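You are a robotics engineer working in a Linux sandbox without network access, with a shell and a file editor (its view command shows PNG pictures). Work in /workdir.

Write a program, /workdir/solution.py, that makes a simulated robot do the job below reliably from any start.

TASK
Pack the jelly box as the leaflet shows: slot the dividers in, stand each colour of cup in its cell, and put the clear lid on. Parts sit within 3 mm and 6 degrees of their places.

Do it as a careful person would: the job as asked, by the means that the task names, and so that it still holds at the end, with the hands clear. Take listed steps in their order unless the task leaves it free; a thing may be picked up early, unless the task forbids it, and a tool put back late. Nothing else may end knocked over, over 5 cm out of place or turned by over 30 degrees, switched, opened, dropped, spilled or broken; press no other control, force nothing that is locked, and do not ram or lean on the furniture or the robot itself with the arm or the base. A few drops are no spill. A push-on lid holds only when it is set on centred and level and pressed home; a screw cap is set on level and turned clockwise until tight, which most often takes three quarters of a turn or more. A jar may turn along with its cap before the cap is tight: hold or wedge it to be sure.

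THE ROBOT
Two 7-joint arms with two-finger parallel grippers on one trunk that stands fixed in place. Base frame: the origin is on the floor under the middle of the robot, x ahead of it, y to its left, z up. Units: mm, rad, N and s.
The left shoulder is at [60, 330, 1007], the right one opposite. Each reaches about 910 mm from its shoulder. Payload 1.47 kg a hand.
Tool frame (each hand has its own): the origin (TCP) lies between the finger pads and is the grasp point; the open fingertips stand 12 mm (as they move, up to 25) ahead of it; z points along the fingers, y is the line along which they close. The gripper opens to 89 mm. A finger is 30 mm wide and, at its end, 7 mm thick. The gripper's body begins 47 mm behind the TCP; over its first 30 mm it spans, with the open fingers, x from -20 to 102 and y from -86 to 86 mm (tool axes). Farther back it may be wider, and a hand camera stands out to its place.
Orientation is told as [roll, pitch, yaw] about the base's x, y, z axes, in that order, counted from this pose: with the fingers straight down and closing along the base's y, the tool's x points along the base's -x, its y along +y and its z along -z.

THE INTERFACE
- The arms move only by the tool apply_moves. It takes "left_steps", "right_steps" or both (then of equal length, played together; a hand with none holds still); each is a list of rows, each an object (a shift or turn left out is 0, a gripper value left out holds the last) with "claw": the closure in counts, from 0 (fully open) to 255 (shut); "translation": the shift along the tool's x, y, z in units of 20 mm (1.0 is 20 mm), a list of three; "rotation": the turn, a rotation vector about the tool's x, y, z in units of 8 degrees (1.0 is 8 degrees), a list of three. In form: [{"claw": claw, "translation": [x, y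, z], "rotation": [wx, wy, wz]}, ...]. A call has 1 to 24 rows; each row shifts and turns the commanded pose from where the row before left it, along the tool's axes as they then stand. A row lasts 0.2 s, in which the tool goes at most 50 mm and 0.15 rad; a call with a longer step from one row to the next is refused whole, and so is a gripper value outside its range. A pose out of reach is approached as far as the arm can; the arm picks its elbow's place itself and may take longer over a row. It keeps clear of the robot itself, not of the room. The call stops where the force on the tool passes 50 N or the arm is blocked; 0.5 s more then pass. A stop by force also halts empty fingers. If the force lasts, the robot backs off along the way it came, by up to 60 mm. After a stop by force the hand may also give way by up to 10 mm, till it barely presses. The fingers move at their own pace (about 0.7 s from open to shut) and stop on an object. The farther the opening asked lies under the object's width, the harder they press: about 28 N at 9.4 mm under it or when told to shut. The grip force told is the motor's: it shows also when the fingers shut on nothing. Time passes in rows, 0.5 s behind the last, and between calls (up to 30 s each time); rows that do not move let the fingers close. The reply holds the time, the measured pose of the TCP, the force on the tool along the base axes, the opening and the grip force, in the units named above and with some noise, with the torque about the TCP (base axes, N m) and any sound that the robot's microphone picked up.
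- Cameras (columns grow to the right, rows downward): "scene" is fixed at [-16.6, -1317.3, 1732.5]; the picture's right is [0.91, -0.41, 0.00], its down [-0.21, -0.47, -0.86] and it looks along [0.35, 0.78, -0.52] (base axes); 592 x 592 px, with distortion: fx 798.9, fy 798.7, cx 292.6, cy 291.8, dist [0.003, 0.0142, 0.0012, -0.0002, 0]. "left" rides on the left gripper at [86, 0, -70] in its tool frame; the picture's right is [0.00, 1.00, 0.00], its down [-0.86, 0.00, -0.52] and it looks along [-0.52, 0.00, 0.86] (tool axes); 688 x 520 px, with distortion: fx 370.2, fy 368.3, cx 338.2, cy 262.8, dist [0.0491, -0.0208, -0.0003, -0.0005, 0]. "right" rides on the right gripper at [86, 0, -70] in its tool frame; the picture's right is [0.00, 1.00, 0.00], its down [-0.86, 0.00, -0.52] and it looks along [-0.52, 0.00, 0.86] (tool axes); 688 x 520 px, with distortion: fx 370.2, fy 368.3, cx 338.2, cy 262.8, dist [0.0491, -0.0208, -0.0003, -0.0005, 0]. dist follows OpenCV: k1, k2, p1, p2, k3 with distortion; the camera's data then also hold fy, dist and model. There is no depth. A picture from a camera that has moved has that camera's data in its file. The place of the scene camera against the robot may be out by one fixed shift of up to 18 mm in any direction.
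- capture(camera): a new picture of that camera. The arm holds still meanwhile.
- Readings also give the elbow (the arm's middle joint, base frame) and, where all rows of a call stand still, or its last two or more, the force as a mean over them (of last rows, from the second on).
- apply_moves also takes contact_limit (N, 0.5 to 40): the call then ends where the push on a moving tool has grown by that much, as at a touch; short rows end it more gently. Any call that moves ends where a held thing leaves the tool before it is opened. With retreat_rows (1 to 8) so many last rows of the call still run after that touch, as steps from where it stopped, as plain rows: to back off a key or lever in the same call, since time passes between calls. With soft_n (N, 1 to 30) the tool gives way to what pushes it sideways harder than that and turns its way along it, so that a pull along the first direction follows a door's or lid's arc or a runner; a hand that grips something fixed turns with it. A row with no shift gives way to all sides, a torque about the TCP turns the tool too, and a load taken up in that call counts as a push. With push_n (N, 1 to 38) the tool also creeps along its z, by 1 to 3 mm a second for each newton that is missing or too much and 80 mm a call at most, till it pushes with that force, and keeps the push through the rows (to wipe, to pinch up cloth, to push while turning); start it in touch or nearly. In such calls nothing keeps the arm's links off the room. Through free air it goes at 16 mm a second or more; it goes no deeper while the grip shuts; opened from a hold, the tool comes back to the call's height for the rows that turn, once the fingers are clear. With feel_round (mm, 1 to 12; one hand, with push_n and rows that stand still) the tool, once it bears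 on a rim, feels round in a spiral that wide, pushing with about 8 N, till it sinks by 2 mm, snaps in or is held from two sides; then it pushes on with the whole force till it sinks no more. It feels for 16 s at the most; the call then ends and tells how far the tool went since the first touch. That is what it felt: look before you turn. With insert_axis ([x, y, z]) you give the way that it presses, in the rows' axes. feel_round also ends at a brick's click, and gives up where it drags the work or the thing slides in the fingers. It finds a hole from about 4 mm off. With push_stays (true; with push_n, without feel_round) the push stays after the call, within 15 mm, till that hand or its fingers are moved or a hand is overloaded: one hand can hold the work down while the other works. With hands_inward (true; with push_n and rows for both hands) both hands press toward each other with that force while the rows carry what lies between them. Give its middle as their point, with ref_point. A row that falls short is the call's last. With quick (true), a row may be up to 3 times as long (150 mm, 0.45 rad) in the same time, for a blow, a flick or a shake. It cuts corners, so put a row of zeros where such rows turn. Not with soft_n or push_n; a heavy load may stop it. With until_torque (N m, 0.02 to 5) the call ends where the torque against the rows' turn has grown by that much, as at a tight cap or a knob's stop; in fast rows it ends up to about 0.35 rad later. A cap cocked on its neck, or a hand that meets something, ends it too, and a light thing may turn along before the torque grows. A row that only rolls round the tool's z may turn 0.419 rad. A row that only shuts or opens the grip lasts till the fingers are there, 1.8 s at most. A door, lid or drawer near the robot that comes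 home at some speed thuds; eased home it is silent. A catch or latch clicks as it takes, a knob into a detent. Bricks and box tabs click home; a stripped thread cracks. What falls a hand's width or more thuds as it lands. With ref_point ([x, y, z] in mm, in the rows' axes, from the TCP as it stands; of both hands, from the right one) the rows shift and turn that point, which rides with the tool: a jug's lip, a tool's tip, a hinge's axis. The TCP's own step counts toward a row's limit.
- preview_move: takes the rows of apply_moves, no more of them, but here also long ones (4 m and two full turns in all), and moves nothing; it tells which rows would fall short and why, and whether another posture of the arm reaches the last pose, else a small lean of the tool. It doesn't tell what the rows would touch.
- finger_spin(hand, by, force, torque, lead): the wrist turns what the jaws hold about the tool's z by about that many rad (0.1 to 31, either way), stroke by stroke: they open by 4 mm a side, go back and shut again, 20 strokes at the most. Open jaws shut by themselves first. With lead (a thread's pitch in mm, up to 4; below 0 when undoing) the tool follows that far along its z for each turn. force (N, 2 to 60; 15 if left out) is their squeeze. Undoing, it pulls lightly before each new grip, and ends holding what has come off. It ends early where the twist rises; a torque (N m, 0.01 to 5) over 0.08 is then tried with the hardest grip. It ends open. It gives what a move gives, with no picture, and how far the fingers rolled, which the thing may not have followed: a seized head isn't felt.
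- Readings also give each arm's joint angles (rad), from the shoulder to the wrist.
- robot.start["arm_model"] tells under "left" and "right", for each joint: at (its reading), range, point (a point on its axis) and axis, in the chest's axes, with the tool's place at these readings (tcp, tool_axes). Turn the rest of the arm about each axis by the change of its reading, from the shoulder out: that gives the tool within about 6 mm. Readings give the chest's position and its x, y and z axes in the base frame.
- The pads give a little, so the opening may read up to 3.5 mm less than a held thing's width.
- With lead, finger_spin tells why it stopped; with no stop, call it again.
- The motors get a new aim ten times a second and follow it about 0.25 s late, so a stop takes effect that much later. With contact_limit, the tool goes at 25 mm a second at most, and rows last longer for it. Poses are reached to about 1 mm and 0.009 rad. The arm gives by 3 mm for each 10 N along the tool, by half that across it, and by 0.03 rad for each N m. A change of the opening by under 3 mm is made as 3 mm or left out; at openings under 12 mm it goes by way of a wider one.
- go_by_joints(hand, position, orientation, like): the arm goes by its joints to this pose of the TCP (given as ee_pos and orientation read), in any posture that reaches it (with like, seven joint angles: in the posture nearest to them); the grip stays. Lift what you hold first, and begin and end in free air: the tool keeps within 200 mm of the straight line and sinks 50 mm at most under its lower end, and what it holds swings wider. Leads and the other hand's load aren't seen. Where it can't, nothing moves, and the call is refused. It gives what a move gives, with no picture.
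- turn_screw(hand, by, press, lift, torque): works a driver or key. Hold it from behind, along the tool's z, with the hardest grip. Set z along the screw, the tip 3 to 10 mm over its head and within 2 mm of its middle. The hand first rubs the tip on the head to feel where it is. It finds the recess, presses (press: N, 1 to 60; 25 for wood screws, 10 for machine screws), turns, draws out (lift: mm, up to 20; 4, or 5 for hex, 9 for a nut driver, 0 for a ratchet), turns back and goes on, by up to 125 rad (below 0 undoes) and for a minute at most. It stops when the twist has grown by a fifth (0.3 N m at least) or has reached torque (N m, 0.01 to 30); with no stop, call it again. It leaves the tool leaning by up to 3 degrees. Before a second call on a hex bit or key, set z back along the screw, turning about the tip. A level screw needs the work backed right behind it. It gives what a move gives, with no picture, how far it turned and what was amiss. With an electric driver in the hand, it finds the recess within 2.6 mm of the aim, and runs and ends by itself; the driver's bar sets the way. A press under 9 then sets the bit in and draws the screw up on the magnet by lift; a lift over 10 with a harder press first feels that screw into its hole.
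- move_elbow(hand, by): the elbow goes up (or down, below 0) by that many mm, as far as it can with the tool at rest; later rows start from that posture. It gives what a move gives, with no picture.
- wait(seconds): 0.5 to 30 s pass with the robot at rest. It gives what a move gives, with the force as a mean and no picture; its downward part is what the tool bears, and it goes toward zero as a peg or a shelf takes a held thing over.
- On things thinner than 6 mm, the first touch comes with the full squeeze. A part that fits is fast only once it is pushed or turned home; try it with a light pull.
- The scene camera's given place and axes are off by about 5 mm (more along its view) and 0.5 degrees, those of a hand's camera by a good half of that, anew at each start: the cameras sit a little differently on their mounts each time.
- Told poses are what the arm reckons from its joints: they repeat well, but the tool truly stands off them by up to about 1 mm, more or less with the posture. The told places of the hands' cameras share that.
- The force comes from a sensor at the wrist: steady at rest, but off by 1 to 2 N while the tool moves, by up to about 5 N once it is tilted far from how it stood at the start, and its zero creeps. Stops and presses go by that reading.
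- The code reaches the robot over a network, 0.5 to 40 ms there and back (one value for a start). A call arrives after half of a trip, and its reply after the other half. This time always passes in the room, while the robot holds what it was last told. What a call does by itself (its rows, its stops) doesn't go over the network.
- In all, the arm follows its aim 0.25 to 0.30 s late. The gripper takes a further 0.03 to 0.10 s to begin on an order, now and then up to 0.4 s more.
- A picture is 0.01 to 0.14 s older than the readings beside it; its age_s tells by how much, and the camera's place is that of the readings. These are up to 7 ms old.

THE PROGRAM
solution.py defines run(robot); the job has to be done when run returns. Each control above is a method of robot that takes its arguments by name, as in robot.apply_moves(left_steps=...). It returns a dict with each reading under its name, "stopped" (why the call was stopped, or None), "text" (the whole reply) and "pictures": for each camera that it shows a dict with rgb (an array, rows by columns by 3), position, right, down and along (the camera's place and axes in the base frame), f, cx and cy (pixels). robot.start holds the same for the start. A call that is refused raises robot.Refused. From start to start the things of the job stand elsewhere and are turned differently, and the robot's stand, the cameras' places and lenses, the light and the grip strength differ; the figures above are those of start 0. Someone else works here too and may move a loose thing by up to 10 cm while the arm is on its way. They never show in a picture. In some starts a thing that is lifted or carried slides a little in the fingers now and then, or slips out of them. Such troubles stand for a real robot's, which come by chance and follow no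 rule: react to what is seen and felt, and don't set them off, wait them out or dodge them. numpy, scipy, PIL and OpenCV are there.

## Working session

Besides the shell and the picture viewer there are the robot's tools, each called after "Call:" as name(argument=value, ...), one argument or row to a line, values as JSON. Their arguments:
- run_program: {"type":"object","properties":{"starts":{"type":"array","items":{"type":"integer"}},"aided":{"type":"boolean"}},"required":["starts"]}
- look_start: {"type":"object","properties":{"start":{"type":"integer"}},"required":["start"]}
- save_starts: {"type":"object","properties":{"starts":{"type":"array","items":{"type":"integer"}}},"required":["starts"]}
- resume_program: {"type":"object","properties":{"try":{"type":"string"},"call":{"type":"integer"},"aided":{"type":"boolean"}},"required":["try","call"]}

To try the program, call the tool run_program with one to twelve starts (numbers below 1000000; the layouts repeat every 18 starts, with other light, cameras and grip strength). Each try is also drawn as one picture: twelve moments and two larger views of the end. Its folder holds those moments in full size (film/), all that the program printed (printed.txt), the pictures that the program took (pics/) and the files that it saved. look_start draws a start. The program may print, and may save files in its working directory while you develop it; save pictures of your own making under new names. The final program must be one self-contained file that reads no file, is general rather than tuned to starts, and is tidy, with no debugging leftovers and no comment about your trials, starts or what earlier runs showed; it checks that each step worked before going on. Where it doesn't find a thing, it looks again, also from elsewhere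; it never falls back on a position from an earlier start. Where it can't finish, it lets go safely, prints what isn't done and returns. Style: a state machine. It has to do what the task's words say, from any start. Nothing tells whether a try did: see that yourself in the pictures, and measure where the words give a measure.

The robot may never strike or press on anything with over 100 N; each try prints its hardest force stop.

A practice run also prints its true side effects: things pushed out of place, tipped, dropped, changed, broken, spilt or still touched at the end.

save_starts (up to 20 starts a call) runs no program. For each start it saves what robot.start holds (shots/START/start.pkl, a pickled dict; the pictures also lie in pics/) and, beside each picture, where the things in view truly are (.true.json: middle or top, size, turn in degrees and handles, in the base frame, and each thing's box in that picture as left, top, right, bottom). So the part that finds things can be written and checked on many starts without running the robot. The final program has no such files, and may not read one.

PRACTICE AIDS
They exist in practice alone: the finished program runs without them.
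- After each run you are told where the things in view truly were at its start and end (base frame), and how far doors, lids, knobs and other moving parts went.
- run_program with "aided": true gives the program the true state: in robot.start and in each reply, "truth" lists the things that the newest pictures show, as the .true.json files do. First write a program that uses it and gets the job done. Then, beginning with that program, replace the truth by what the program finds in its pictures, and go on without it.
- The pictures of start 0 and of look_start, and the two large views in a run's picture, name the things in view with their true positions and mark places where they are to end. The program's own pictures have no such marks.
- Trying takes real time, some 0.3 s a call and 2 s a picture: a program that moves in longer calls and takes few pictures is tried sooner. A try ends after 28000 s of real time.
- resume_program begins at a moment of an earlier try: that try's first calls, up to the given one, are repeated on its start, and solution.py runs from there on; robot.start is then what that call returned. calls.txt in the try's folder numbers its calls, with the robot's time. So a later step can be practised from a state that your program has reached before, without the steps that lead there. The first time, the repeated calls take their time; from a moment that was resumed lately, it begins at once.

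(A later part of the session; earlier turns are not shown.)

```bash
cd /workdir; cat dev/p6*.py
```

```text
# ---------------------------------------------------------------- finding the things in a set of pictures

WORK_AREA = np.array([[200.0, -700.0], [1000.0, 700.0]])
HEADINGS = np.radians(np.arange(0, 360, 22.5))


class TopView:
    """Pictures laid over each other on one level: what lies on that level comes out sharp."""

    def __init__(self, pictures, level, area=WORK_AREA, step=3.0):
        self.corner, self.step = area[0], step
        xs, ys = [np.arange(low, high, step) for low, high in area.T]
        self.points = np.stack(np.meshgrid(xs, ys, [level], indexing="ij"), -1)[:, :, 0]
        self.layers = []
        for picture in pictures:
            pixels = picture.project(self.points.reshape(-1, 3))
            shown = picture.shows(pixels)
            self.layers.append((shown, picture.colours(pixels[shown])))

    def mean(self, measure, unseen=0.0):
        total, count = np.zeros((2, self.points[..., 0].size), np.float32)
        for shown, colours in self.layers:
            total[shown] += measure(colours)
            count[shown] += 1
        return np.where(count > 0, total / np.maximum(count, 1), unseen).reshape(self.points.shape[:2])

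    def like(self, name):
        return self.mean(lambda colours: likeness(colours, name))

    def peaks(self, image, least):
        """Where an image has its peaks, highest first."""
        peaks = (image == ndimage.maximum_filter(image, int(27 / self.step))) & (image > least)
        return self.points[peaks][np.argsort(-image[peaks])]

    def discs(self, radius):
        """How sharply the colour changes all round a circle about each point, from 0 to 1."""
        image = np.dstack([self.mean(lambda colours: np.log(colours[:, k] + 12)) for k in range(3)])
        changes = []
        for way in ROUND[::3]:
            inner, outer, beyond = [ndimage.shift(image, way * (radius + by) / self.step, order=1) for by in (-2.5, 2.5, 7.5)]
            changes.append(np.linalg.norm(inner - outer, axis=2) - np.linalg.norm(outer - beyond, axis=2))
        return np.tanh(np.array(changes) / 0.2).mean(0)

    def matches(self, image, strokes):
        """Where a pattern fits, best first: (score, x, y, yaw). strokes: (weight, points in the pattern's frame)."""
        half = int(max(np.linalg.norm(points, axis=1).max() for _, points in strokes) / self.step) + 1
        best, yaws = np.full(image.shape, -np.inf), np.zeros(image.shape)
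        for yaw in np.linspace(0, np.pi, min(2 * half, 150), endpoint=False):
            kernel = np.zeros((2 * half + 1, 2 * half + 1), np.float32)
            for weight, points in strokes:
                cells = np.round(carry(flat(0, 0, 0, yaw), points)[:, :2] / self.step).astype(int) + half
                np.add.at(kernel, tuple(cells.T), weight / len(points))
            score = cv2.filter2D(image.astype(np.float32), -1, kernel, borderType=cv2.BORDER_CONSTANT)
            yaws[score > best] = yaw
            best = np.maximum(best, score)
        peaks = best == ndimage.maximum_filter(best, int(30 / self.step))
        found = np.c_[best[peaks], self.points[peaks][:, :2], yaws[peaks]]
        return found[np.argsort(-found[:, 0])]


def dashes(*spans):
    """Points along stretches of the x axis, and their mirror images."""
    xs = np.concatenate([np.arange(low, high + 0.1) for low, high in spans])
    return np.outer(np.r_[xs, -xs], [1, 0, 0])


def loop(x, y):
    """Points round a rectangle with these half sizes."""
    corners = np.array([[x, y, 0], [-x, y, 0], [-x, -y, 0], [x, -y, 0], [x, y, 0]], float)
    return np.vstack([np.linspace(a, b, int(np.linalg.norm(a - b) / 2) + 1) for a, b in zip(corners, corners[1:])])


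def find_box(pictures, level, area=WORK_AREA, hiding=()):
    """The box's walls: a dark, cool loop between warm colours. Gives the fit."""
    view = TopView(pictures, level + 22, area)
    walls = view.mean(lambda colours: ramp(blueness(colours), -0.15, 0) * ramp(colours.min(-1), 180, 140), 0.5)
    _, x, y, yaw = view.matches(walls, [(1, loop(103, 52)), (-0.6, loop(123, 72)), (-0.6, loop(83, 32))])[0]
    box = Box(flat(x, y, level, yaw))
    return fit_outline(pictures, box, box.pose, (10, 10, 0, 0, 0, 4), (14, 8, 5, 3), hiding)


def calibrate(pictures, box, level_slack):
    """Corrects a camera's mount and colour cast from pictures of the box from all sides. Gives the box's pose."""
    camera, around = pictures[0].camera, box.pose[:2, 3] + [[-160], [160]]
    starts = [find_box([picture], box.pose[2, 3], around).pose for picture in pictures]
    starts = [start @ flat(0, 0, 0, np.pi * (start[:3, 0] @ box.pose[:3, 0] < 0)) for start in starts]
    mount = camera.mount
    fit = fit_outline(pictures, box, box.pose, (15, 15, level_slack, 0, 0, 3), (12, 12, 8, 4, 3),
                      mount_slack=(4, 4, 4, 1, 1, 1), starts=starts)
    say('cal', fit.pose[:3, 3], (fit.hits / fit.seen.clip(1)).round(2), fit.state[6:9])  # DEV
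    if fit.share < 0.7 or np.any(fit.hits < 0.4 * fit.seen):
        camera.mount = mount
        raise Setback("the pictures of the box don't agree")
    beside = [picture.project(carry(fit.pose, loop(135, 85))) for picture in pictures]
    colours = np.vstack([picture.colours(pixels[picture.shows(pixels)]) for picture, pixels in zip(pictures, beside)])
    camera.gains = camera.gains * (BOARD_TINT / np.median(colours / colours[:, 1:2].clip(1), axis=0)).astype(np.float32)
    return fit.pose


def find_board(pictures, level):
    view = TopView(pictures, level)
    _, x, y, yaw = view.matches(view.like("brown"), [(1, loop(*Board.half - 12)), (-1, loop(*Board.half + 12))])[0]
    board = Board(flat(x, y, level - Board.height, yaw))
    return Board(fit_outline(pictures, board, board.pose, (10, 10, 0, 0, 0, 2), (12, 8, 4)).pose)


def find_holder(pictures, board, box):
    """A block of warmer wood than the board."""
    view = TopView(pictures, board.top() + Holder.height)
    warmth = view.mean(lambda colours: np.clip(colours[:, 0] - colours[:, 2], 0, 130))
    warmth[box.holds(view.points) | (board.inset(view.points) < -60)] = 0
    _, x, y, yaw = view.matches(warmth, [(1, loop(108, 46)), (0.5, loop(70, 20)), (-1, loop(116, 54))])[0]
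    return Holder(flat(x, y, board.top(), yaw))


def find_lid(pictures, level):
    """The cross of its red ribbons; it stands on the board, or askew on other things."""
    fits = []
    for foot, slack in ((level, (6, 6, 4, 2, 2, 3)), (level + 25, (6, 6, 10, 12, 8, 3))):
        view = TopView(pictures, foot + Lid.height)
        _, x, y, yaw = view.matches(view.like("red"), [(1, loop(104, 2)), (-1, loop(104, 18)),
                                                       (0.6, loop(2, 53)), (-0.6, loop(18, 53))])[0]
        lid = Lid(flat(x, y, foot, yaw))
        fits.append(fit_outline(pictures, lid, lid.pose, slack, (16, 12, 8, 5, 3) if fits else (8, 5, 3)))
    fit = max(fits, key=lambda fit: fit.share)
    return [Lid(fit.pose)] if fit.share > 0.35 else []


def find_dividers(pictures, room, wanted):
    """Adds the dividers to the room's things, for the wanted places (name, pose): those in the holder, then the others."""
    missing = [name for name, _ in wanted if name in Divider.LENGTHS]
    for divider in dividers_in_holder(pictures, room.holder, list(missing)):
        room.things.append(divider)
        missing.remove(divider.name)
    for name, pose in wanted:
        if name in missing:
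            fit = fit_outline(pictures, Divider(pose, name), pose, (1, 1, 1, 0, 0, 1), (3, 2), room.covers(room.box))
            say('in place', name[:1], fit.share)  # DEV
            if fit.share > 0.5:
                room.things.append(Divider(fit.pose, name))
                missing.remove(name)
    for name in missing:
        room.things += find_dropped_divider(pictures, room, name)


def dividers_in_holder(pictures, holder, names):
    """Thin white lines, the long one broken by its notches."""
    foot = holder.pose[2, 3] + 5
    view = TopView(pictures, foot + Divider.height, holder.pose[:2, 3] + [[-150], [150]], 1.5)
    lines = white_lines(view.mean(whiteness)) * holder.holds(view.points)
    patterns = {"long divider": [(1, dashes((5, 46), (55, 99))), (-0.9, dashes((104, 108)))],
                "short divider": [(1, dashes((0, 48))), (-1.0, dashes((53, 60)))]}
    while names:
        found = []
        for name in sorted(set(names)):
            flanks = [(-0.3, patterns[name][0][1] + [0, side, 0]) for side in (-6, 6)]
            for score, x, y, yaw in view.matches(lines, patterns[name] + flanks)[:2]:
                divider = Divider(flat(x, y, foot, yaw), name)
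                fit = fit_outline(pictures, divider, divider.pose, (4, 2, 2, 0, 0, 2), (4, 3))
                found.append((score * fit.share, Divider(fit.pose, name)))
        score, divider = max(found, key=lambda pair: pair[0])
        say(divider.name[:3], [round(float(s), 2) for s, d in found])  # DEV
        if score < 0.6:
            return
        names.remove(divider.name)
        lines[divider.distance(view.points - UP) < 3] = 0
        yield divider


def white_spaces(pictures, points, known):
    """How much each point looks like a thin white line, and how pale, in the pictures that show it clear of known things."""
    blocks = [(middle, half + 2) for thing in known for middle, half in placed(thing.pose, thing.blocks)]
    sums = 0.0
    for picture in pictures:
        colours, clear = picture.smooth * picture.camera.gains, 1.0 - (picture.fingers | picture.mask(blocks))
        line = white_lines(whiteness(colours)) * ramp(blueness(colours), 0.05, -0.03)
        image = np.float32(np.dstack([line * clear, pallor(colours) * clear, clear]))
        sums = sums + cv2.remap(image, np.float32(picture.project(points)).reshape(len(points), -1, 2), None, cv2.INTER_LINEAR)
    return (sums[..., :2] / (sums[..., 2:] + 1.5)).reshape(-1, 2).T.reshape(2, *points.shape[:-1])


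def breed(space, seeds, parts, sway):
    """Breeds random poses till a pattern fits a space best. Gives score and pose; all lengths count in cells.

    parts: (weight, xs, ys, zs) of the pattern's lattices. sway: how freely it turns about each of its axes."""
    chance = np.random.default_rng(0)
    lattices = [np.stack(np.meshgrid(*spans), -1).reshape(-1, 3) for _, *spans in parts]
    weights = np.concatenate([np.full(len(lattice), part[0] / len(lattice)) for part, lattice in zip(parts, lattices)])
    poses = np.c_[chance.choice(seeds, 8000), chance.uniform(-1, 1, (8000, 3)) * [1.6 * (sway[0] > 0), 0.25, 1.6]]
    for spread in np.geomspace(3, 0.15, 16):
        spots = Rotation.from_euler("xyz", poses[:, 3:]).as_matrix() @ np.vstack(lattices).T + poses[:, :3, None]
        scores = ndimage.map_coordinates(space, spots.transpose(1, 0, 2), order=1, mode="nearest") @ weights
        best = poses[np.argsort(-scores)[:80]]
        jolts = chance.normal(0, spread, (1500, 6)) * (chance.random((1500, 6)) < 0.5) * np.r_[1, 1, 1, sway]
        poses = np.vstack([best, chance.choice(best, 1500) + jolts])
    return scores.max(), frame(best[0, :3], Rotation.from_euler("xyz", best[0, 3:]).as_matrix())


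def find_dropped_divider(pictures, room, name):
    """A divider anywhere on the board: on edge it shows as a white line in the air, lying down as a pale strip."""
    board, step = room.board, 3.0
    corner = board.pose @ frame(-np.r_[board.half + 30, 6])
    cells = np.moveaxis(np.indices((*((board.half + 30) * 2 / step).astype(int), 30)), 0, -1)
    points = carry(corner, cells * step)
    lines, strips = white_spaces(pictures, points, [thing for thing in room.things if isinstance(thing, Divider)])
    lines[points[..., 2] < board.top() + 20] = 0
    boxed = room.box.near(points, 0)
    lines[boxed] *= room.box.distance(points[boxed]) > 4.5
    room.spaces = lines, strips, corner  # DEV
    end, found = Divider.LENGTHS[name] / 2 / step, []
    along, ends = np.linspace(1 - end, end - 1, 14), [-end - 1.5, end + 1.5]
    line = [(1, along, [0], [5]), (-0.6, along, [-2, 2], [5]), (-0.6, ends, [0], [5])]
    strip = [(1, along, [0], [-4, -1, 1, 4]), (-0.4, along, [0], [-6.3, 6.3]), (-0.4, along, [-2, 2], [-4, 4]),
             (-0.4, ends, [0], [-3, 0, 3])]
    for fallen, space, parts in ((False, lines, line), (True, strips, strip)):
        seeds = cells[(space > 0.5) & (board.inset(points) > 0)] - [0, 0, 5 * (not fallen)]
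        if len(seeds):
            score, pose = breed(space, seeds, parts, (fallen / 4, 1 / end, 1 / end))
            divider = Divider(corner @ frame(pose[:3, 3] * step, pose[:3, :3]) @ frame(-UP * 15), name)
            if divider.tilt() > np.pi / 2:
                divider.pose = divider.pose @ divider.OVERTURN
            if divider.fallen():
                fit = divider.fit_fallen(pictures, divider.pose, (5, 4, 3), room.covers())
            else:
                fit = fit_outline(pictures, divider, divider.pose, (3, 3, 3, 0, 2, 2), (5, 4, 3), room.covers())
            say('dropped', name[:1], fallen, score, fit.share)  # DEV
            found.append((score * fit.share, Divider(fit.pose, name)))
    return [divider for score, divider in sorted(found, key=lambda pair: pair[0])[-1:] if score > 0.2]


def find_cups(pictures, board, box, seated):
    """Makes up two cups of each colour with those already seated: first those whose labels plainly face up.

    Gives them, and guesses at those that are still missing, best first. What has fallen into the box is only a guess."""
    cups, guesses = [thing for thing in seated if isinstance(thing, Cup)], []

    def missing(colour):
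        return sum(cup.colour == colour for cup in cups) < 2

    def unclaimed(point):
        return board.inset(point) > -150 and all(np.linalg.norm((point - cup.middle())[:2]) > 20 for cup in cups)

    def admit(found, least, anywhere):
        say([(c.colour[:3], round(np.degrees(c.tilt())), round(float(s), 2)) for s, c in sorted(found, key=lambda p: -p[0])[:10] if s > 0.3])  # DEV
        for score, cup in sorted(found, key=lambda pair: -pair[0]):
            if score > least and missing(cup.colour) and unclaimed(cup.middle()) and (anywhere or not box.holds(cup.middle())):
                cups.append(cup)
            elif score > 0.2:
                guesses.append((score, cup))

    tops, sides = [TopView(pictures, board.top() + height) for height in (Cup.height, 14)]
    discs = filter(unclaimed, tops.peaks(tops.discs(Cup.label), 0.77))
    admit([labelled_cup(pictures, spot, board, box) for spot in discs], 0.5, True)
    for colour in filter(missing, COLOURS):
        patches = ndimage.gaussian_filter(np.maximum(tops.like(colour), sides.like(colour)), 3)
        spots = list(filter(unclaimed, sides.peaks(patches, 0.12)))[:8]
        admit([cup_at(pictures, colour, spot, board, box) for spot in spots], 0.6, False)
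    guesses = [cup for _, cup in sorted(guesses, key=lambda pair: -pair[0]) if missing(cup.colour) and unclaimed(cup.middle())]
    return [cup for cup in cups if cup not in seated], guesses[:6]


def showing(pictures, spot):
    return [picture for picture in pictures if picture.shows(picture.project(spot[None]))[0]]


def ground_at(spot, board, box):
    """The height on which a thing would lie at a spot."""
    return board.top() + FLOOR * box.holds(spot) if board.inset(spot) > 0 else board.pose[2, 3]


def colour_agrees(pictures, cup):
    """From 0 to 1. Seen from above, a cup shows little but its pale label."""
    filling = cup.fillings(pictures)[cup.colour]
    return ramp(filling, 0.02, 0.12) if cup.tilt() < 1 else ramp(filling, 0.1, 0.4)


def best_cup(pictures, colour, poses, reach):
    """How well a cup near one of the poses explains the pictures, and that cup."""
    found = [best_shift(pictures, Cup(pose, colour), pose, grid(reach, 3.0), 2.5) for pose in poses]
    return max([(score * colour_agrees(pictures, Cup(pose, colour)), Cup(pose, colour)) for pose, score in found],
               key=lambda pair: pair[0])


def labelled_cup(pictures, spot, board, box):
    pictures, pose = showing(pictures, spot), flat(*spot[:2], ground_at(spot, board, box))
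    fillings = Cup(pose, COLOURS[0]).fillings(pictures)
    return best_cup(pictures, max(fillings, key=fillings.get), [pose], 3)


def cup_at(pictures, colour, spot, board, box):
    x, y, level = *spot[:2], ground_at(spot, board, box)
    poses = [Cup.lying(x, y, level, 0, tilt) for tilt in (0, np.pi)] + [Cup.lying(x, y, level, heading) for heading in HEADINGS]
    return best_cup(showing(pictures, spot), colour, poses, 15)


def search_cup(pictures, guess, room):
    """The same for a cup near a guess in close pictures, however it lies or leans."""
    x, y, level = *guess.middle()[:2], ground_at(guess.middle(), room.board, room.box)
    shifts, hiding, found = grid(24, 4.0, np.arange(0, 48, 6)), room.covers(guess), []
    for tilt in (0, 0.5, 0.95, Cup.prone, 1.95, 2.4, 2.75, np.pi):
        slanted = 0 < tilt < np.pi
        poses = [Cup.lying(x, y, level, heading, tilt) for heading in (HEADINGS if slanted else [0])]
        coarse = [best_shift(pictures, RoughCup(pose, guess.colour), pose, shifts, 5.0) for pose in poses]
        for pose, _ in sorted(coarse, key=lambda pair: -pair[1])[:2]:
            if slanted:
                pose = RoughCup(pose, guess.colour).refit(pictures, hiding).pose
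            fit = Cup(pose, guess.colour).refit(pictures, hiding)
            cup = Cup(fit.pose, guess.colour)
            found.append((fit.share * fit.in_all() * colour_agrees(pictures, cup), cup))
    return max(found, key=lambda pair: pair[0])
```

```bash
cd /workdir; cat dev/p7*.py dev/p8*.py
```

```text
# ---------------------------------------------------------------- driving an arm

class Arm:
    def __init__(self, robot, side):
        start = robot.start
        self.robot, self.side = robot, side
        self.linkage = Linkage(start["arm_model"][side], frame(start["chest position"], np.array(start["chest axes"]).T))
        self.outward = np.sign(self.linkage.shoulder[1])
        self.parking = frame((300, 520 * self.outward, 1080), pointing(np.radians(75) * self.outward))
        self.grip, self.load, self.load_pose = None, None, None
        self.parked, self.asked = False, 0.0
        self._read(start)
        self.camera = Camera(inverse(self.pose) @ Picture.told_pose(start["pictures"][side]))

    def _read(self, reply):
        def own(name):
            return np.array(reply[f"{self.side}_{name}"], float)

        self.pose = frame(own("ee_pos"), Rotation.from_euler("xyz", own("orientation")).as_matrix() @ TOOL_DOWN)
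        self.joints, self.wrench = own("joint angles"), np.r_[own("ft_force"), 1000 * own("wrist_torque")]
        self.opening, self.squeeze = float(own("opening")), float(own("finger_force"))
        self.stopped = reply.get("stopped")
        self.reply = reply; trace('read', self)  # DEV
        if self.load is not None and not self.holds():
            raise Setback(f"the {self.load.name} has slipped out of the fingers")

    def _rows(self, rows, **limits):
        self._read(self.robot.apply_moves(**{self.side + "_steps": rows}, **limits))

    def glide(self, goal, pace=20.0, **limits):
        """Goes straight to a pose, pace mm a row. Tells whether it got through without a stop."""
        way, spin = goal[:3, 3] - self.pose[:3, 3], turn_vector(self.pose[:3, :3].T @ goal[:3, :3])
        count = int(max(np.linalg.norm(way) / pace, np.linalg.norm(spin) / 0.08)) + 1
        rows = [{"translation": (way @ self.pose[:3, :3] @ turn(spin * k / count) / count / 20).tolist(),
                 "rotation": (np.degrees(spin) / count / 8).tolist()} for k in range(count)]
        for first in range(0, count, 24):
            self._rows(rows[first:first + 24], **limits)
            if self.stopped:
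                return False
        return True

    def weigh(self):
        """The force (N) and the torque (N mm) on the tool at rest."""
        self._rows([{}] * 3)
        return self.wrench

    def lower(self, goal, force, free):
        """Goes down toward a pose. Gives what the tool bears more than in free air where it is held up, or else None.

        A long thing that catches at its far end swings in the fingers under little force, so the torque counts too."""
        def burden():
            return max(self.wrench[2] - free[2], np.hypot(*(self.wrench - free)[3:5]) / 130) / force

        for _ in range(5):
            if self.glide(goal, 2.0 if force < 8 else 3.0, contact_limit=force) and burden() <= 0.6:
                return None
            for _ in range(4):
                self.rise(-0.7)
                self.weigh()
                if burden() > 0.6:
                    return self.wrench - free
            if self.pose[2, 3] < goal[2, 3] + 1:
                return None
        return self.wrench - free

    def rise(self, height, pace=15.0):
        return self.glide(shifted(self.pose, UP * height), pace)

    def swing(self, joints):
        """Goes to a posture by the joints."""
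        pose = self.linkage.forward(joints)[0][0]
        self.parked = False
        self._read(self.robot.go_by_joints(
            hand=self.side, position=pose[:3, 3].tolist(), like=joints.tolist(),
            orientation=Rotation.from_matrix(pose[:3, :3] @ TOOL_DOWN).as_euler("xyz").tolist()))
        if self.stopped:
            raise Setback(f"the {self.side} arm was stopped: {self.stopped}")

    def set_opening(self, width):
        self.asked = width
        self._rows([{"claw": int(np.clip(round((88.9 - width) / 0.35), 0, 255))}])

    def look(self):
        self._rows([{}])
        data = self.robot.capture(camera=self.side)
        trace('look', self, data)  # DEV
        return Picture(data["pictures"][self.side], self.camera, self.pose, self.opening)

    def holds(self):
        """Whether something of the grip's width keeps the fingers from shutting as far as they were asked to."""
        return max(self.asked + 1.3, self.grip.width - 6) < self.opening < self.grip.width + 4 and self.asked < self.grip.width

    def carried(self):
        """The held thing, at the place where it is now."""
        self.load.pose = self.pose @ self.load_pose
        return self.load


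# ---------------------------------------------------------------- room to move

HAND_BODY = [block((-30, 30), (-50, 50), (-100, -55)), block((-39, 39), (-50, 50), (-180, -100)),
             block((-60, -38), (-30, 30), (-128, -85)), block((70, 107), (-22, 22), (-108, -58)),
             block((35, 75), (-22, 22), (-135, -95)), block((-45, 45), (-45, 45), (-250, -180))]
AMPLE = 15.0


def hand_skin(opening):
    """Points on the hand, and the room that each must keep."""
    fingers = finger_blocks(opening)
    parts = [(block_skin(fingers[0::3], 7.6), 1.5), (block_skin(fingers[1::3], 11.5), 1.5),
             (block_skin(fingers[2::3], 20), 5.0), (block_skin(HAND_BODY, 25), 9.0)]
    return np.vstack([points for points, _ in parts]), np.concatenate([np.full(len(points), room) for points, room in parts])


class Clutter:
    """Distances from whatever the depth maps show, other than the things of the job."""

    STEP = 4.0

    def __init__(self, points, level, known):
        """known: which points lie over ground where all things are known by their shapes."""
        points[known & (points[:, 2] < level + 110), 2] = level
        points = points[points[:, 2] > level - 40]
        self.corner = np.r_[WORK_AREA[0], level - 12]
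        shape = np.r_[(WORK_AREA[1] + [100, 0] - WORK_AREA[0]) / self.STEP, 110].astype(int)
        cells = np.round((points[:, :2] - self.corner[:2]) / self.STEP).astype(int)
        inside = np.all((cells >= 0) & (cells < shape[:2]), axis=1)
        heights = np.full(shape[:2], -np.inf)
        np.maximum.at(heights, tuple(cells[inside].T), points[inside, 2])
        away, nearest = ndimage.distance_transform_edt(np.isinf(heights), return_indices=True)
        self.heights = ndimage.median_filter(np.where(away * self.STEP < 80, heights[tuple(nearest)], level), 3)
        tops = np.where(self.heights > level + 11, self.heights - 4, -np.inf)
        free = self.corner[2] + self.STEP * np.arange(shape[2]) > tops[..., None]
        self.field = self.STEP * (ndimage.distance_transform_edt(free) - ndimage.distance_transform_edt(~free) + ~free)
        self.field = self.field.astype(np.float32)

    def distance(self, points):
        return ndimage.map_coordinates(self.field, ((points - self.corner) / self.STEP).T, order=1, mode="nearest")


class Room:
    """What is known of the table. Till it has been seen, all below `floor` counts as taken.

    The depth maps make the clutter look fatter than it is; where a thing is hemmed in, `leeway` mm are taken off."""

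    def __init__(self, arms, floor):
        self.floor, self.clutter, self.leeway = floor, None, 0
        self.board, self.holder, self.box, self.things = None, None, None, []
        self.arms = arms

    def solids(self):
        return [thing for thing in (self.board, self.holder, self.box, *self.things) if thing is not None]

    def map_clutter(self, points):
        known = self.box.holds(points) if self.board is None else self.board.inset(points) > -5
        for thing in (self.box, *self.things):
            near = thing.near(points, 14)
            known[near] |= thing.distance(points[near]) < 14
        self.clutter = Clutter(points, self.box.pose[2, 3], known)

    def covers(self, *ignored):
        return [cover for thing in self.solids() if thing is not self.board and thing not in ignored for cover in thing.covers()]

    def distance(self, points, ignored=()):
        """From each point to the nearest obstacle; exact up to 80 mm."""
        spots = points.reshape(-1, 3)
        nearest = spots[:, 2] - self.floor
        if self.clutter is not None:
            nearest = np.minimum(nearest, self.clutter.distance(spots) + self.leeway)
        low = np.flatnonzero(spots[:, 2] < self.floor + 180)
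        for thing in self.solids():
            if thing not in ignored:
                near = low[thing.near(spots[low], 80)]
                nearest[near] = np.minimum(nearest[near], thing.distance(spots[near]))
        return nearest.reshape(points.shape[:-1])

    def hand_room(self, arm, poses, opening, ignored=(), load=None):
        """For each tool pose, the room to spare round the hand and round the points of its load."""
        points, keep = hand_skin(opening)
        if load is not None:
            points, keep = np.vstack([points, load]), np.r_[keep, np.full(len(load), 3.0)]
        points = np.einsum("nij,kj->nki", poses[:, :3, :3], points) + poses[:, None, :3, 3]
        spare = (self.distance(points, ignored) - keep).min(1)
        for each in self.arms:
            spare = np.minimum(spare, post_distance(points - each.linkage.shoulder, 130, -1000, 120).min(1))
            if each is not arm:
                spare = np.minimum(spare, post_distance(points - each.parking[:3, 3], 140, -50, 500).min(1))
                if each.load is not None and each.load not in ignored:
                    hand = placed(each.pose, HAND_BODY + finger_blocks(each.opening))
                    spare = np.minimum(spare, (block_distance(hand, points) - keep).min(1))
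        return np.minimum(spare, AMPLE)

    def arm_room(self, arm, joints):
        """The same for the forearm in each posture."""
        links = arm.linkage.forward(joints)[1][:, 3:]
        points = np.concatenate([links[:, :-1] + share * np.diff(links, axis=1) for share in (0.25, 0.5, 0.75, 1)], 1)
        return np.minimum(self.distance(points, (self.board,)).min(1) - 65, AMPLE)


# ---------------------------------------------------------------- choosing grips, viewpoints and routes

HOVER = 65.0


def rate(room, arm, poses, opening, hover=0.0, ignored=()):
    """The cost of working at each tool pose (inf where the arm can't), and the postures `hover` mm above them."""
    poses = np.array(poses).reshape(-1, 4, 4)
    cost, joints = np.full(len(poses), np.inf), np.zeros((len(poses), 7))
    fit = np.flatnonzero((poses[:, 2, 2] < -0.3) & (np.linalg.norm(poses[:, :3, 3] - arm.linkage.shoulder, axis=1) < 950))
    spare = room.hand_room(arm, poses[fit], opening, ignored) if len(fit) else np.zeros(0)
    fit, spare = fit[spare > 0], spare[spare > 0]
    if len(fit):
        low, reached = arm.linkage.solve(poses[fit])
        joints[fit], reached_above = arm.linkage.solve(raised(poses[fit], hover), low)
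        spare = np.minimum(spare, room.arm_room(arm, low))
        strain = 25 * ramp(np.minimum(low[:, 3], joints[fit, 3]), 1.0, 0.55) + 10 * np.abs(low[:, 2])
        travel = np.abs(joints[fit] - arm.joints).max(1)
        cost[fit] = np.where(reached & reached_above & (spare > 0), strain + travel + 25 / (spare.clip(0) + 1), np.inf)
    return cost, joints


def route(room, arm, goal):
    """Postures that lead to the posture `goal` clear of the room, as low as may be."""
    load = None if arm.load is None else carry(arm.load_pose, arm.load.skin())
    ends = np.array([arm.joints, goal])
    end_poses = arm.linkage.forward(ends)[0]

    def spare(joints):
        poses = arm.linkage.forward(joints)[0]
        return np.minimum(room.hand_room(arm, poses, arm.opening, (arm.load,), load), room.arm_room(arm, joints)).min()

    needed = min(spare(ends) - 1, 10)
    for lift in (None, 0, 30, 70, 120, 200, 280):
        stops = ends
        if lift is not None:
            above = end_poses.copy()
            inward = arm.linkage.shoulder[:2] - above[:, :2, 3]
            above[:, 2, 3] = above[:, 2, 3].max() + lift
            above[:, :2, 3] += inward * np.clip(1 - 450 / np.linalg.norm(inward, axis=1, keepdims=True), 0, 1) * lift / 280
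            middle, reached = arm.linkage.solve(above, ends)
            if not reached.all():
                continue
            stops = np.array([ends[0], *middle, ends[1]])
        legs = [(a, b) for a, b in zip(stops, stops[1:]) if np.abs(b - a).max() > 0.003]
        if all(spare(np.linspace(a, b, int(np.abs(b - a).max() / 0.06) + 3)) >= needed for a, b in legs):
            stride = np.array([0.7, 0.7, 0.7, 0.7, 1.2, 1.2, 2.0])
            return [stop for a, b in legs for stop in np.linspace(a, b, int((np.abs(b - a) / stride).max()) + 2)[1:]]
    raise Setback(f"no clear way for the {arm.side} arm")


def travel(room, arm, goal):
    for joints in route(room, arm, goal):
        arm.swing(joints)


def viewpoint(room, arm, target, spot=(24, 0, 120), yaw=None, period=2 * np.pi, ignored=()):
    """A posture in which the target is in plain view at `spot` of the tool's frame, if possible with this yaw."""
    radial = target - arm.linkage.shoulder
    sideways = np.array([radial[1], -radial[0], 0]) / np.hypot(radial[0], radial[1])
    yaws = np.radians(np.arange(0, 360, 15)) + (yaw or 0.0)
    best = (np.inf, None)
    for back, tilt in ((0, 0), (0, 12), (50, 0), (0, 24), (50, 24), (0, 36), (0, -15), (50, 36), (120, 24), (120, 45)):
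        extra = abs(tilt) * 0.7 + back * 0.3
        if extra > best[0]:
            continue
        poses = np.array([frame(target, turn(sideways * np.radians(tilt)) @ pointing(each)) @ frame(-(spot + UP * back))
                          for each in yaws])
        cost, joints = rate(room, arm, poses, arm.opening)
        eyes = (poses @ arm.camera.mount)[:, :3, 3]
        sight = target + (eyes - target)[:, None] * np.linspace(0.25, 1, 16)[:, None]
        cost[room.distance(sight, ignored).min(1) < 12] = np.inf
        cost += extra + (0 if yaw is None else np.degrees(np.abs(wrap(yaws - yaw, period))))
        if cost.min() < best[0]:
            best = (cost.min(), joints[cost.argmin()])
    return best[1]


class Move:
    """One carry: the arm takes the thing with the best of some grips and brings it to one of the goals."""

    def __init__(self, cost, arm, thing, grip, grips, goals):
        self.cost, self.arm, self.thing, self.grip, self.grips, self.goals = cost, arm, thing, grip, grips, goals


def tool_poses(thing, pose, grip_pose):
    """The ways to hold a thing at a pose with a grip: one for each spin in which the thing looks the same."""
    return np.array([pose @ flat(0, 0, 0, spin) @ grip_pose for spin in thing.spins(pose)])


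def best_pose(room, arm, thing, goals, grip_pose, opening, ignored=()):
    """Cost, goal, tool pose and the posture above it for the easiest of the goals, which are (cost, pose)."""
    options = [(goal, pose) for goal in goals for pose in tool_poses(thing, goal[1], grip_pose)]
    cost, joints = rate(room, arm, [pose for _, pose in options], opening, HOVER, ignored)
    cost += [goal[0] + 20 * abs(pose[2, 1]) for goal, pose in options]
    return (cost.min(), *options[cost.argmin()], joints[cost.argmin()])


def plan_move(room, arms, thing, grips, goals):
    """The easiest way to carry a thing to one of the goals, or None."""
    best = None
    for grip in sorted(grips, key=lambda grip: grip.cost) if goals else ():
        for arm in arms:
            cost = grip.cost + 6 * arm.parked
            for poses, opening, ignored in (([(0, thing.pose)], grip.wide, ()), (goals, grip.loose, (thing,))):
                if cost < (best.cost if best else np.inf):
                    cost += best_pose(room, arm, thing, poses, grip.pose, opening, ignored)[0]
            if cost < (best.cost if best else np.inf):
                best = Move(cost, arm, thing, grip, grips, goals)
    return best


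def free_spots(room, arms, thing, footprint, berth):
    """Places on the board that have room for a footprint (points round the place), well spread: (cost, x, y).

    They leave `berth` mm more round a fallen divider, for the fingers."""
    board = room.board
    points = carry(board.pose, grid(board.half[0], 10.0, [board.height + 10]))
    points = points[board.inset(points[:, None] + footprint).min(1) > -thing.overhang]
    obstacles = [solid for solid in (*room.solids(), room.clutter) if solid is not board and solid is not thing]
    spare = np.min([[solid.distance(points + step) - berth * (isinstance(solid, Divider) and solid.fallen())
                     for solid in obstacles] for step in footprint], axis=(0, 1))
    packer = min(arms, key=lambda arm: np.linalg.norm(arm.linkage.shoulder - room.box.pose[:3, 3]))
    reach = np.linalg.norm(points[:, :2] - packer.linkage.shoulder[:2], axis=1)
    cost = np.where(spare > 10, 0.3 * (45 - spare).clip(0) + 0.3 * (reach - 620).clip(0)
                    + 0.02 * np.linalg.norm(points - thing.middle(), axis=1), np.inf)
    spots = []
    while np.isfinite(cost).any() and len(spots) < 14:
        point = points[cost.argmin()]
        spots.append((cost.min(), point[0], point[1]))
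        cost[np.linalg.norm(points - point, axis=1) < 50] = np.inf
    return spots


def resting_places(room, arms, thing, stage):
    """Goals on the board: upright at first; a cup that can't be stood up at once is laid down handily."""
    level, goals = room.board.top(), []
    if isinstance(thing, Cup):
        for cost, x, y in free_spots(room, arms, thing, ROUND[::6] * (24, 36)[stage], 30):
            poses = [Cup.lying(x, y, level, heading) for heading in np.radians(np.arange(0, 360, 30))]
            goals += [(cost, pose) for pose in (poses if stage else [flat(x, y, level)])]
        if stage and goals:
            righting = thing.other_grips()[0]
            poses = [pose @ righting.pose for _, pose in goals]
            costs = np.min([rate(room, arm, poses, righting.wide, HOVER, (thing,))[0] for arm in arms], axis=0)
            goals = [(cost + more, pose) for (cost, pose), more in zip(goals, costs) if np.isfinite(more)]
    else:
        for yaw in yaw_of(room.board.pose) + np.array([0, np.pi / 2]):
            footprint = carry(flat(0, 0, 0, yaw), grid(1, 1 / 3) * thing.blocks[0][1])
            spots = free_spots(room, arms, thing, footprint, (30, 10)[stage])
            goals += [(cost, flat(x, y, level, yaw)) for cost, x, y in spots]
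    return goals


def open_ground(room, arm, thing):
    """Goals to which a divider that lies flat can be dragged straight, and where its edges can be pinched."""
    if abs(thing.pose[2, 1]) < 0.95:
        return []
    goals, heading = [], flat(0, 0, 0, yaw_of(thing.pose))
    rim = carry(thing.pose, thing.skin()) * [1, 1, 0] + UP * (thing.middle()[2] + 2)
    least = min(room.distance(rim, (thing,)).min() - 0.7, 1.5)
    for way in sorted(carry(heading, grid(1, 1 / 8) * [200, 56, 0]), key=np.linalg.norm):
        path = np.linspace(0, 1, 16)[:, None] * way
        level = np.ptp(room.distance(thing.middle() + path, (thing,))) < 2
        if level and len(goals) < 12 and room.distance(rim + path[:, None], (thing,)).min() > least:
            goal = shifted(thing.pose, way)
            poses = np.vstack([tool_poses(thing, goal, pinch.pose) for pinch in thing.pinches()])
            cost = rate(room, arm, poses, 45, HOVER, (thing,))[0].min()
            if np.isfinite(cost):
                goals.append((cost + 0.05 * np.linalg.norm(way), goal))
    return goals


def meeting_places(room, giver):
    """Goals in the air between the arms, where a divider slants with its top edge toward the other hand."""
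    slant = frame(axes=turn([giver.outward * np.pi / 4, 0, 0]))
    return [(0, flat(x, 0, room.floor + 125, np.radians(yaw) * giver.outward) @ slant) for x in (460, 520) for yaw in (0, -25)]
```

```bash
cd /workdir; sed -n 1,290p dev/p9*.py
```

```text
# ---------------------------------------------------------------- the job

STEPS = ((0,), (1, 2, 3), (4, 5, 6, 7), (8, 9, 10, 11), (12,))
# how far a load may have slid down in the fingers unseen
SLIDE = 12.5
# yaw from the direction of the reach, and where the box's middle is to lie in the tool's frame
CALIBRATION_VIEWS = ((40, (30, 0, 250)), (40, (0, 70, 170)), (40, (0, -70, 170)), (130, (0, 0, 165)),
                     (220, (0, 0, 165)), (310, (0, 0, 165)), (310, (0, 0, 130)))


def tool_yaw(pose):
    return np.arctan2(-pose[0, 1], pose[1, 1])


class Job:
    """The state machine: each state is a method that returns the next state, or None at the end."""

    def __init__(self, robot):
        self.robot = robot
        self.arms = [Arm(robot, "right"), Arm(robot, "left")]
        self.room = Room(self.arms, min(arm.pose[2, 3] for arm in self.arms) - 40)
        self.pairs, self.surveys, self.calibrated = [], 0, False
        self.seated, self.guesses, self.contents_checked = {}, [], True
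        self.move, self.place, self.passing, self.origin, self.views, self.target = None, None, False, None, [], None
        self.nudge, self.hand_side, self.tries, self.carries, self.complaints = np.zeros(3), 1, 0, 0, []

    def run(self):
        """A refused call, or a reckoning that comes out empty or singular, is a setback like any other."""
        state = self.survey
        while state is not None:
            try:
                trace('state', self, state)  # DEV
                state = state()
            except (Setback, self.robot.Refused, ArithmeticError, LookupError, ValueError) as setback:
                print("setback:", setback)
                say('SETBACK', setback, '' if isinstance(setback, Setback) else traceback.format_exc())  # DEV
                self.complaints.append(str(setback))
                hopeless = len(self.complaints) > 12 or self.complaints[-4:] == [str(setback)] * 4
                state = self.give_up if hopeless else self.recover

    # ---- helpers

    def park(self, arm):
        if not arm.parked:
            travel(self.room, arm, arm.linkage.solve(arm.parking)[0][0])
            arm.parked = True

    def other(self):
        return next(arm for arm in self.arms if arm is not self.arm)

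    def take_over(self, arm):
        """Makes room for an arm by parking the other."""
        self.arm = arm
        self.park(self.other())

    def look_at(self, target, **wishes):
        joints = viewpoint(self.room, self.arm, target, **wishes)
        if joints is None:
            raise Setback(f"the {self.arm.side} hand finds no place to look from")
        travel(self.room, self.arm, joints)
        return self.arm.look()

    def look_twice(self, thing, yaw, height=120):
        """Pictures of a thing from two sides, the first one across the yaw."""
        wishes = dict(spot=(24, 0, height), period=np.pi, ignored=(thing,))
        first = self.look_at(thing.middle(), yaw=yaw + np.pi / 2, **wishes)
        return [first, self.look_at(thing.middle(), yaw=tool_yaw(first.tool) + np.pi / 2, **wishes)]

    def put_box(self, pose):
        """Notes the box's pose; what is seated in it goes along."""
        box = self.room.box
        if pose[:3, 0] @ box.pose[:3, 0] < 0:
            pose = pose @ flat(0, 0, 0, np.pi)
        for thing in self.seated.values():
            thing.pose = pose @ inverse(box.pose) @ thing.pose
        box.pose = pose

    def loose(self):
        return [thing for thing in self.room.things if thing not in self.seated.values()]

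    def goal_of(self, index):
        return self.room.box.pose @ self.room.box.places()[index][1]

    def goals(self):
        return self.move.goals if self.place is None else [(0, self.goal_of(self.place))]

    def is_seated(self, thing, index, within):
        off = inverse(self.goal_of(index)) @ thing.pose
        shift = carry(off, UP * thing.height / 2) - UP * thing.height / 2
        turned = 0 if isinstance(thing, Cup) else abs(wrap(yaw_of(off), np.pi))
        say('seat', thing.name, shift.round(1), np.degrees([turned, thing.tilt()]).round(1))  # DEV
        return np.hypot(*shift[:2]) < within and shift[2] < 3 and max(turned, thing.tilt()) < np.radians(4)

    # ---- states: getting to know the table

    def survey(self):
        """Each hand takes pairs of pictures over its half of the table; a repeat looks from other places."""
        self.pairs, (dx, dy, dz) = [], ((0, 0, 0), (50, 70, 0), (-20, -70, 40))[self.surveys % 3]
        self.surveys += 1
        for arm in sorted(self.arms, key=lambda arm: arm is not self.arm):
            self.take_over(arm)
            arm.set_opening(0)
            inner, outer = (-20, -270) if arm.outward < 0 else (180, 450)
            for x, y, lean in ((370, inner, 0), (560, inner, 0), (510, inner, -25),
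                               (510, outer, -25), (560, outer, 0), (370, outer, 0)):
                yaws = np.radians([0, 20, -20, 40, -40])
                poses = [frame((x + dx, y + dy - 25, 1120 + dz), pointing(yaw, np.radians(lean))) for yaw in yaws]
                cost, joints = rate(self.room, arm, poses, arm.opening)
                if np.isfinite(cost).any():
                    travel(self.room, arm, joints[np.argmin(cost + 30 * np.abs(yaws))])
                    first = arm.look()
                    arm.glide(arm.pose @ frame((0, 50, 0)), 30)
                    self.pairs.append((first, arm.look()))
        return self.recognise if self.calibrated else self.find_table

    def survey_points(self):
        return agreed_points([DepthMap(*pair) for pair in self.pairs])

    def find_table(self):
        points = self.survey_points()
        level = table_level(points) + Board.height / 2
        fit = find_box(sum(self.pairs, ()), level)
        say('table', level, fit.pose[:3, 3], fit.share)  # DEV
        if fit.share < 0.15:
            raise Setback("the box is not to be seen")
        self.room.box = Box(fit.pose)
        self.room.floor = level - Board.height
        self.room.map_clutter(points)
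        return self.calibrate_cameras

    def calibrate_cameras(self):
        """Each hand looks at the box from all sides; the nearer one also feels how high its floor lies."""
        box = self.room.box
        nearer, farther = sorted(self.arms, key=lambda arm: np.linalg.norm(arm.linkage.shoulder - box.pose[:3, 3]))
        for arm in (nearer, farther):
            self.take_over(arm)
            reach = box.pose[:3, 3] - arm.linkage.shoulder
            pictures = [self.look_at(box.pose[:3, 3], spot=spot, yaw=np.arctan2(reach[1], reach[0]) + np.radians(yaw))
                        for yaw, spot in CALIBRATION_VIEWS]
            if arm is nearer:
                box.pose = calibrate(pictures, box, 10)
                box.pose[2, 3] = self.feel_floor() - FLOOR
            box.pose = calibrate(pictures, box, 0)
        self.room.floor, self.calibrated = box.pose[2, 3] - Board.height, True
        return self.recognise

    def feel_floor(self):
        """The height at which the shut fingers touch the box's floor."""
        arm, start = self.arm, carry(self.room.box.pose, UP * (FLOOR + 14))
        leans, yaws = np.radians(np.meshgrid([0, 12, -12, 24, -24], np.arange(0, 360, 15))).reshape(2, -1)
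        poses = [frame(start, pointing(yaw, lean)) @ frame(-UP * tip_reach(0)) for yaw, lean in zip(yaws, leans)]
        cost, joints = rate(self.room, arm, poses, 0, HOVER)
        best = np.argmin(cost + 100 * np.abs(leans))
        if np.isinf(cost[best]):
            raise Setback("the box is out of reach")
        travel(self.room, arm, joints[best])
        touched = arm.glide(poses[best], 4, contact_limit=3) and not arm.glide(shifted(poses[best], -UP * 22), 1, contact_limit=2)
        height = carry(arm.pose, hand_skin(0)[0])[:, 2].min() + 0.3 * max(arm.wrench[2], 0)
        say('touch', touched, height, arm.wrench[:3])  # DEV
        arm.rise(HOVER + 14)
        if not touched:
            raise Setback("the box's floor is not where it seemed to be")
        return height

    def recognise(self):
        room, pictures, seated = self.room, sum(self.pairs, ()), list(self.seated.values())
        level = room.box.pose[2, 3]
        fits = [fit_outline(pictures, room.box, pose, (4, 4, 0, 0, 0, 2), (10, 6, 4, 3))
                for pose in (room.box.pose, find_box(pictures, level).pose)]
        fit = max(fits, key=lambda fit: fit.share)
        say('box', [round(f.share, 2) for f in fits])  # DEV
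        if fit.share < 0.25:
            raise Setback("the box is not to be seen")
        self.put_box(fit.pose)
        room.board = find_board(pictures, level)
        room.holder = find_holder(pictures, room.board, room.box)
        room.things = seated + find_lid(pictures, level)
        find_dividers(pictures, room, [(name, self.goal_of(index)) for index, (name, _) in enumerate(Box.places())
                                       if index not in self.seated])
        cups, self.guesses = find_cups(pictures, room.board, room.box, seated)
        room.things += cups
        room.map_clutter(self.survey_points())
        trace('world', self)  # DEV
        return self.look_closer

    def look_closer(self):
        """Looks from near by wherever the survey showed something like a missing cup."""
        room = self.room
        for guess in self.guesses:
            cups = [thing for thing in room.things if isinstance(thing, Cup)]
            if sum(cup.name == guess.name for cup in cups) > 1 or any(cup.distance(guess.middle()) < 5 for cup in cups):
                continue
            self.take_over(min(self.arms, key=lambda arm: np.linalg.norm(arm.linkage.shoulder - guess.middle())))
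            if viewpoint(room, self.arm, guess.middle(), (24, 0, 150)) is not None:
                score, cup = search_cup(self.look_twice(guess, 0, 150), guess, room)
                say('closer', guess.name, guess.middle(), score, true_of(cup, cup.pose))  # DEV
                if score > 0.45:
                    room.things.append(cup)
                    room.map_clutter(self.survey_points())
        return self.choose

    # ---- states: one carry

    def open_places(self):
        """Those of the leaflet's first step that isn't done."""
        steps = [[index for index in step if index not in self.seated] for step in STEPS]
        return next(filter(None, steps), [])

    def choose(self):
        """Picks the next carry. Strays in or on the box come first."""
        room, places, wanted = self.room, Box.places(), self.open_places()
        if not wanted:
            return self.finish
        strays = [thing for thing in self.loose() if room.box.holds(carry(thing.pose, thing.skin())).any()]
        if self.seated and not self.contents_checked and not strays:
            return self.check_contents
        if strays and wanted[0] in STEPS[-1] and not self.contents_checked:
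            wanted = []
        self.carries += 1
        if self.carries > 40:
            return self.give_up
        pool = strays or [thing for thing in self.loose() if any(places[index][0] == thing.name for index in wanted)]
        if not pool:
            raise Setback("not found: " + ", ".join(places[index][0] for index in wanted))
        if strays:
            wanted.sort(key=lambda index: np.linalg.norm(self.goal_of(index)[:3, 3] - strays[0].pose[:3, 3]))
        elif wanted[0] in STEPS[1]:
            wanted.sort(key=lambda index: -self.goal_of(index)[0, 3])
        if (self.plan_packing(self.arms, pool, wanted) or self.plan_resting(self.arms, pool) or self.plan_passing(pool)
                or self.plan_dragging(pool) or self.plan_resting(self.arms, self.neighbours(pool))):
            return self.inspect
        raise Setback("no way to get hold of: " + ", ".join(thing.name for thing in pool))

    def adopt(self, plans, passing=False):
        """Takes the first plan for which there is room. A plan is a place (or None) and options for plan_move."""
        for self.room.leeway in (0, 4, 8, 12):
            for place, options in plans:
                moves = [move for move in (plan_move(self.room, *option) for option in options) if move]
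                if moves:
                    self.move, self.place, self.passing = min(moves, key=lambda move: move.cost), place, passing
                    return True
        self.room.leeway = 0
        return False

    def plan_packing(self, arms, pool, wanted):
        """Straight into the box."""
        return self.adopt([(index, [(arms, thing, thing.grips(), [(0, self.goal_of(index))])
                                    for thing in pool if thing.name == Box.places()[index][0]]) for index in wanted])

    def plan_resting(self, arms, pool):
        """To a place on the board where it is handier or out of the way."""
        return self.adopt([(None, [(arms, thing, thing.grips() + thing.other_grips(),
                                    resting_places(self.room, self.arms, thing, stage))])
                           for stage in range(2) for thing in pool])

    def plan_passing(self, pool):
        """A divider that lies flat is taken by its edges and handed to the other hand."""
        return self.adopt([(None, [([arm], thing, thing.pinches(), meeting_places(self.room, arm)) for arm in self.arms])
                           for thing in pool if isinstance(thing, Divider)], passing=True)

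    def plan_dragging(self, pool):
        """One that is hemmed in is first dragged into the open."""
        return self.adopt([(None, [([arm], thing, thing.presses(), open_ground(self.room, arm, thing)) for arm in self.arms])
                           for thing in pool if isinstance(thing, Divider)])

    def neighbours(self, pool):
        """The loose things that may be in the fingers' way and haven't been moved yet, nearest first."""
        skin = np.vstack([carry(thing.pose, thing.skin()) for thing in pool])
        gaps = {thing: thing.distance(skin).min() for thing in self.loose() if thing not in pool and not thing.moved}
        return sorted([thing for thing in gaps if gaps[thing] < 35], key=gaps.get)

    def measure(self, thing, pictures):
        """Corrects a thing's pose from close pictures, all of which must show it there."""
        fit = thing.refit(pictures, self.room.covers(thing))
        trace('fit', self, thing, fit)  # DEV
        if fit.share < 0.35 or not fit.in_all():
            raise Setback(f"the {thing.name} is not where it was")
        thing.pose = fit.pose

    def inspect(self):
        """Measures the thing from near by and plans again with what that shows."""
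        room, thing = self.room, self.move.thing
        self.take_over(self.move.arm)
        self.arm.set_opening(self.move.grip.wide)
        self.views = self.look_twice(thing, yaw_of(thing.pose) if not isinstance(thing, Cup) or thing.tilt() > 0.3
                                     else tool_yaw(self.arm.pose) + np.pi / 2)
        if isinstance(thing, Cup):
```

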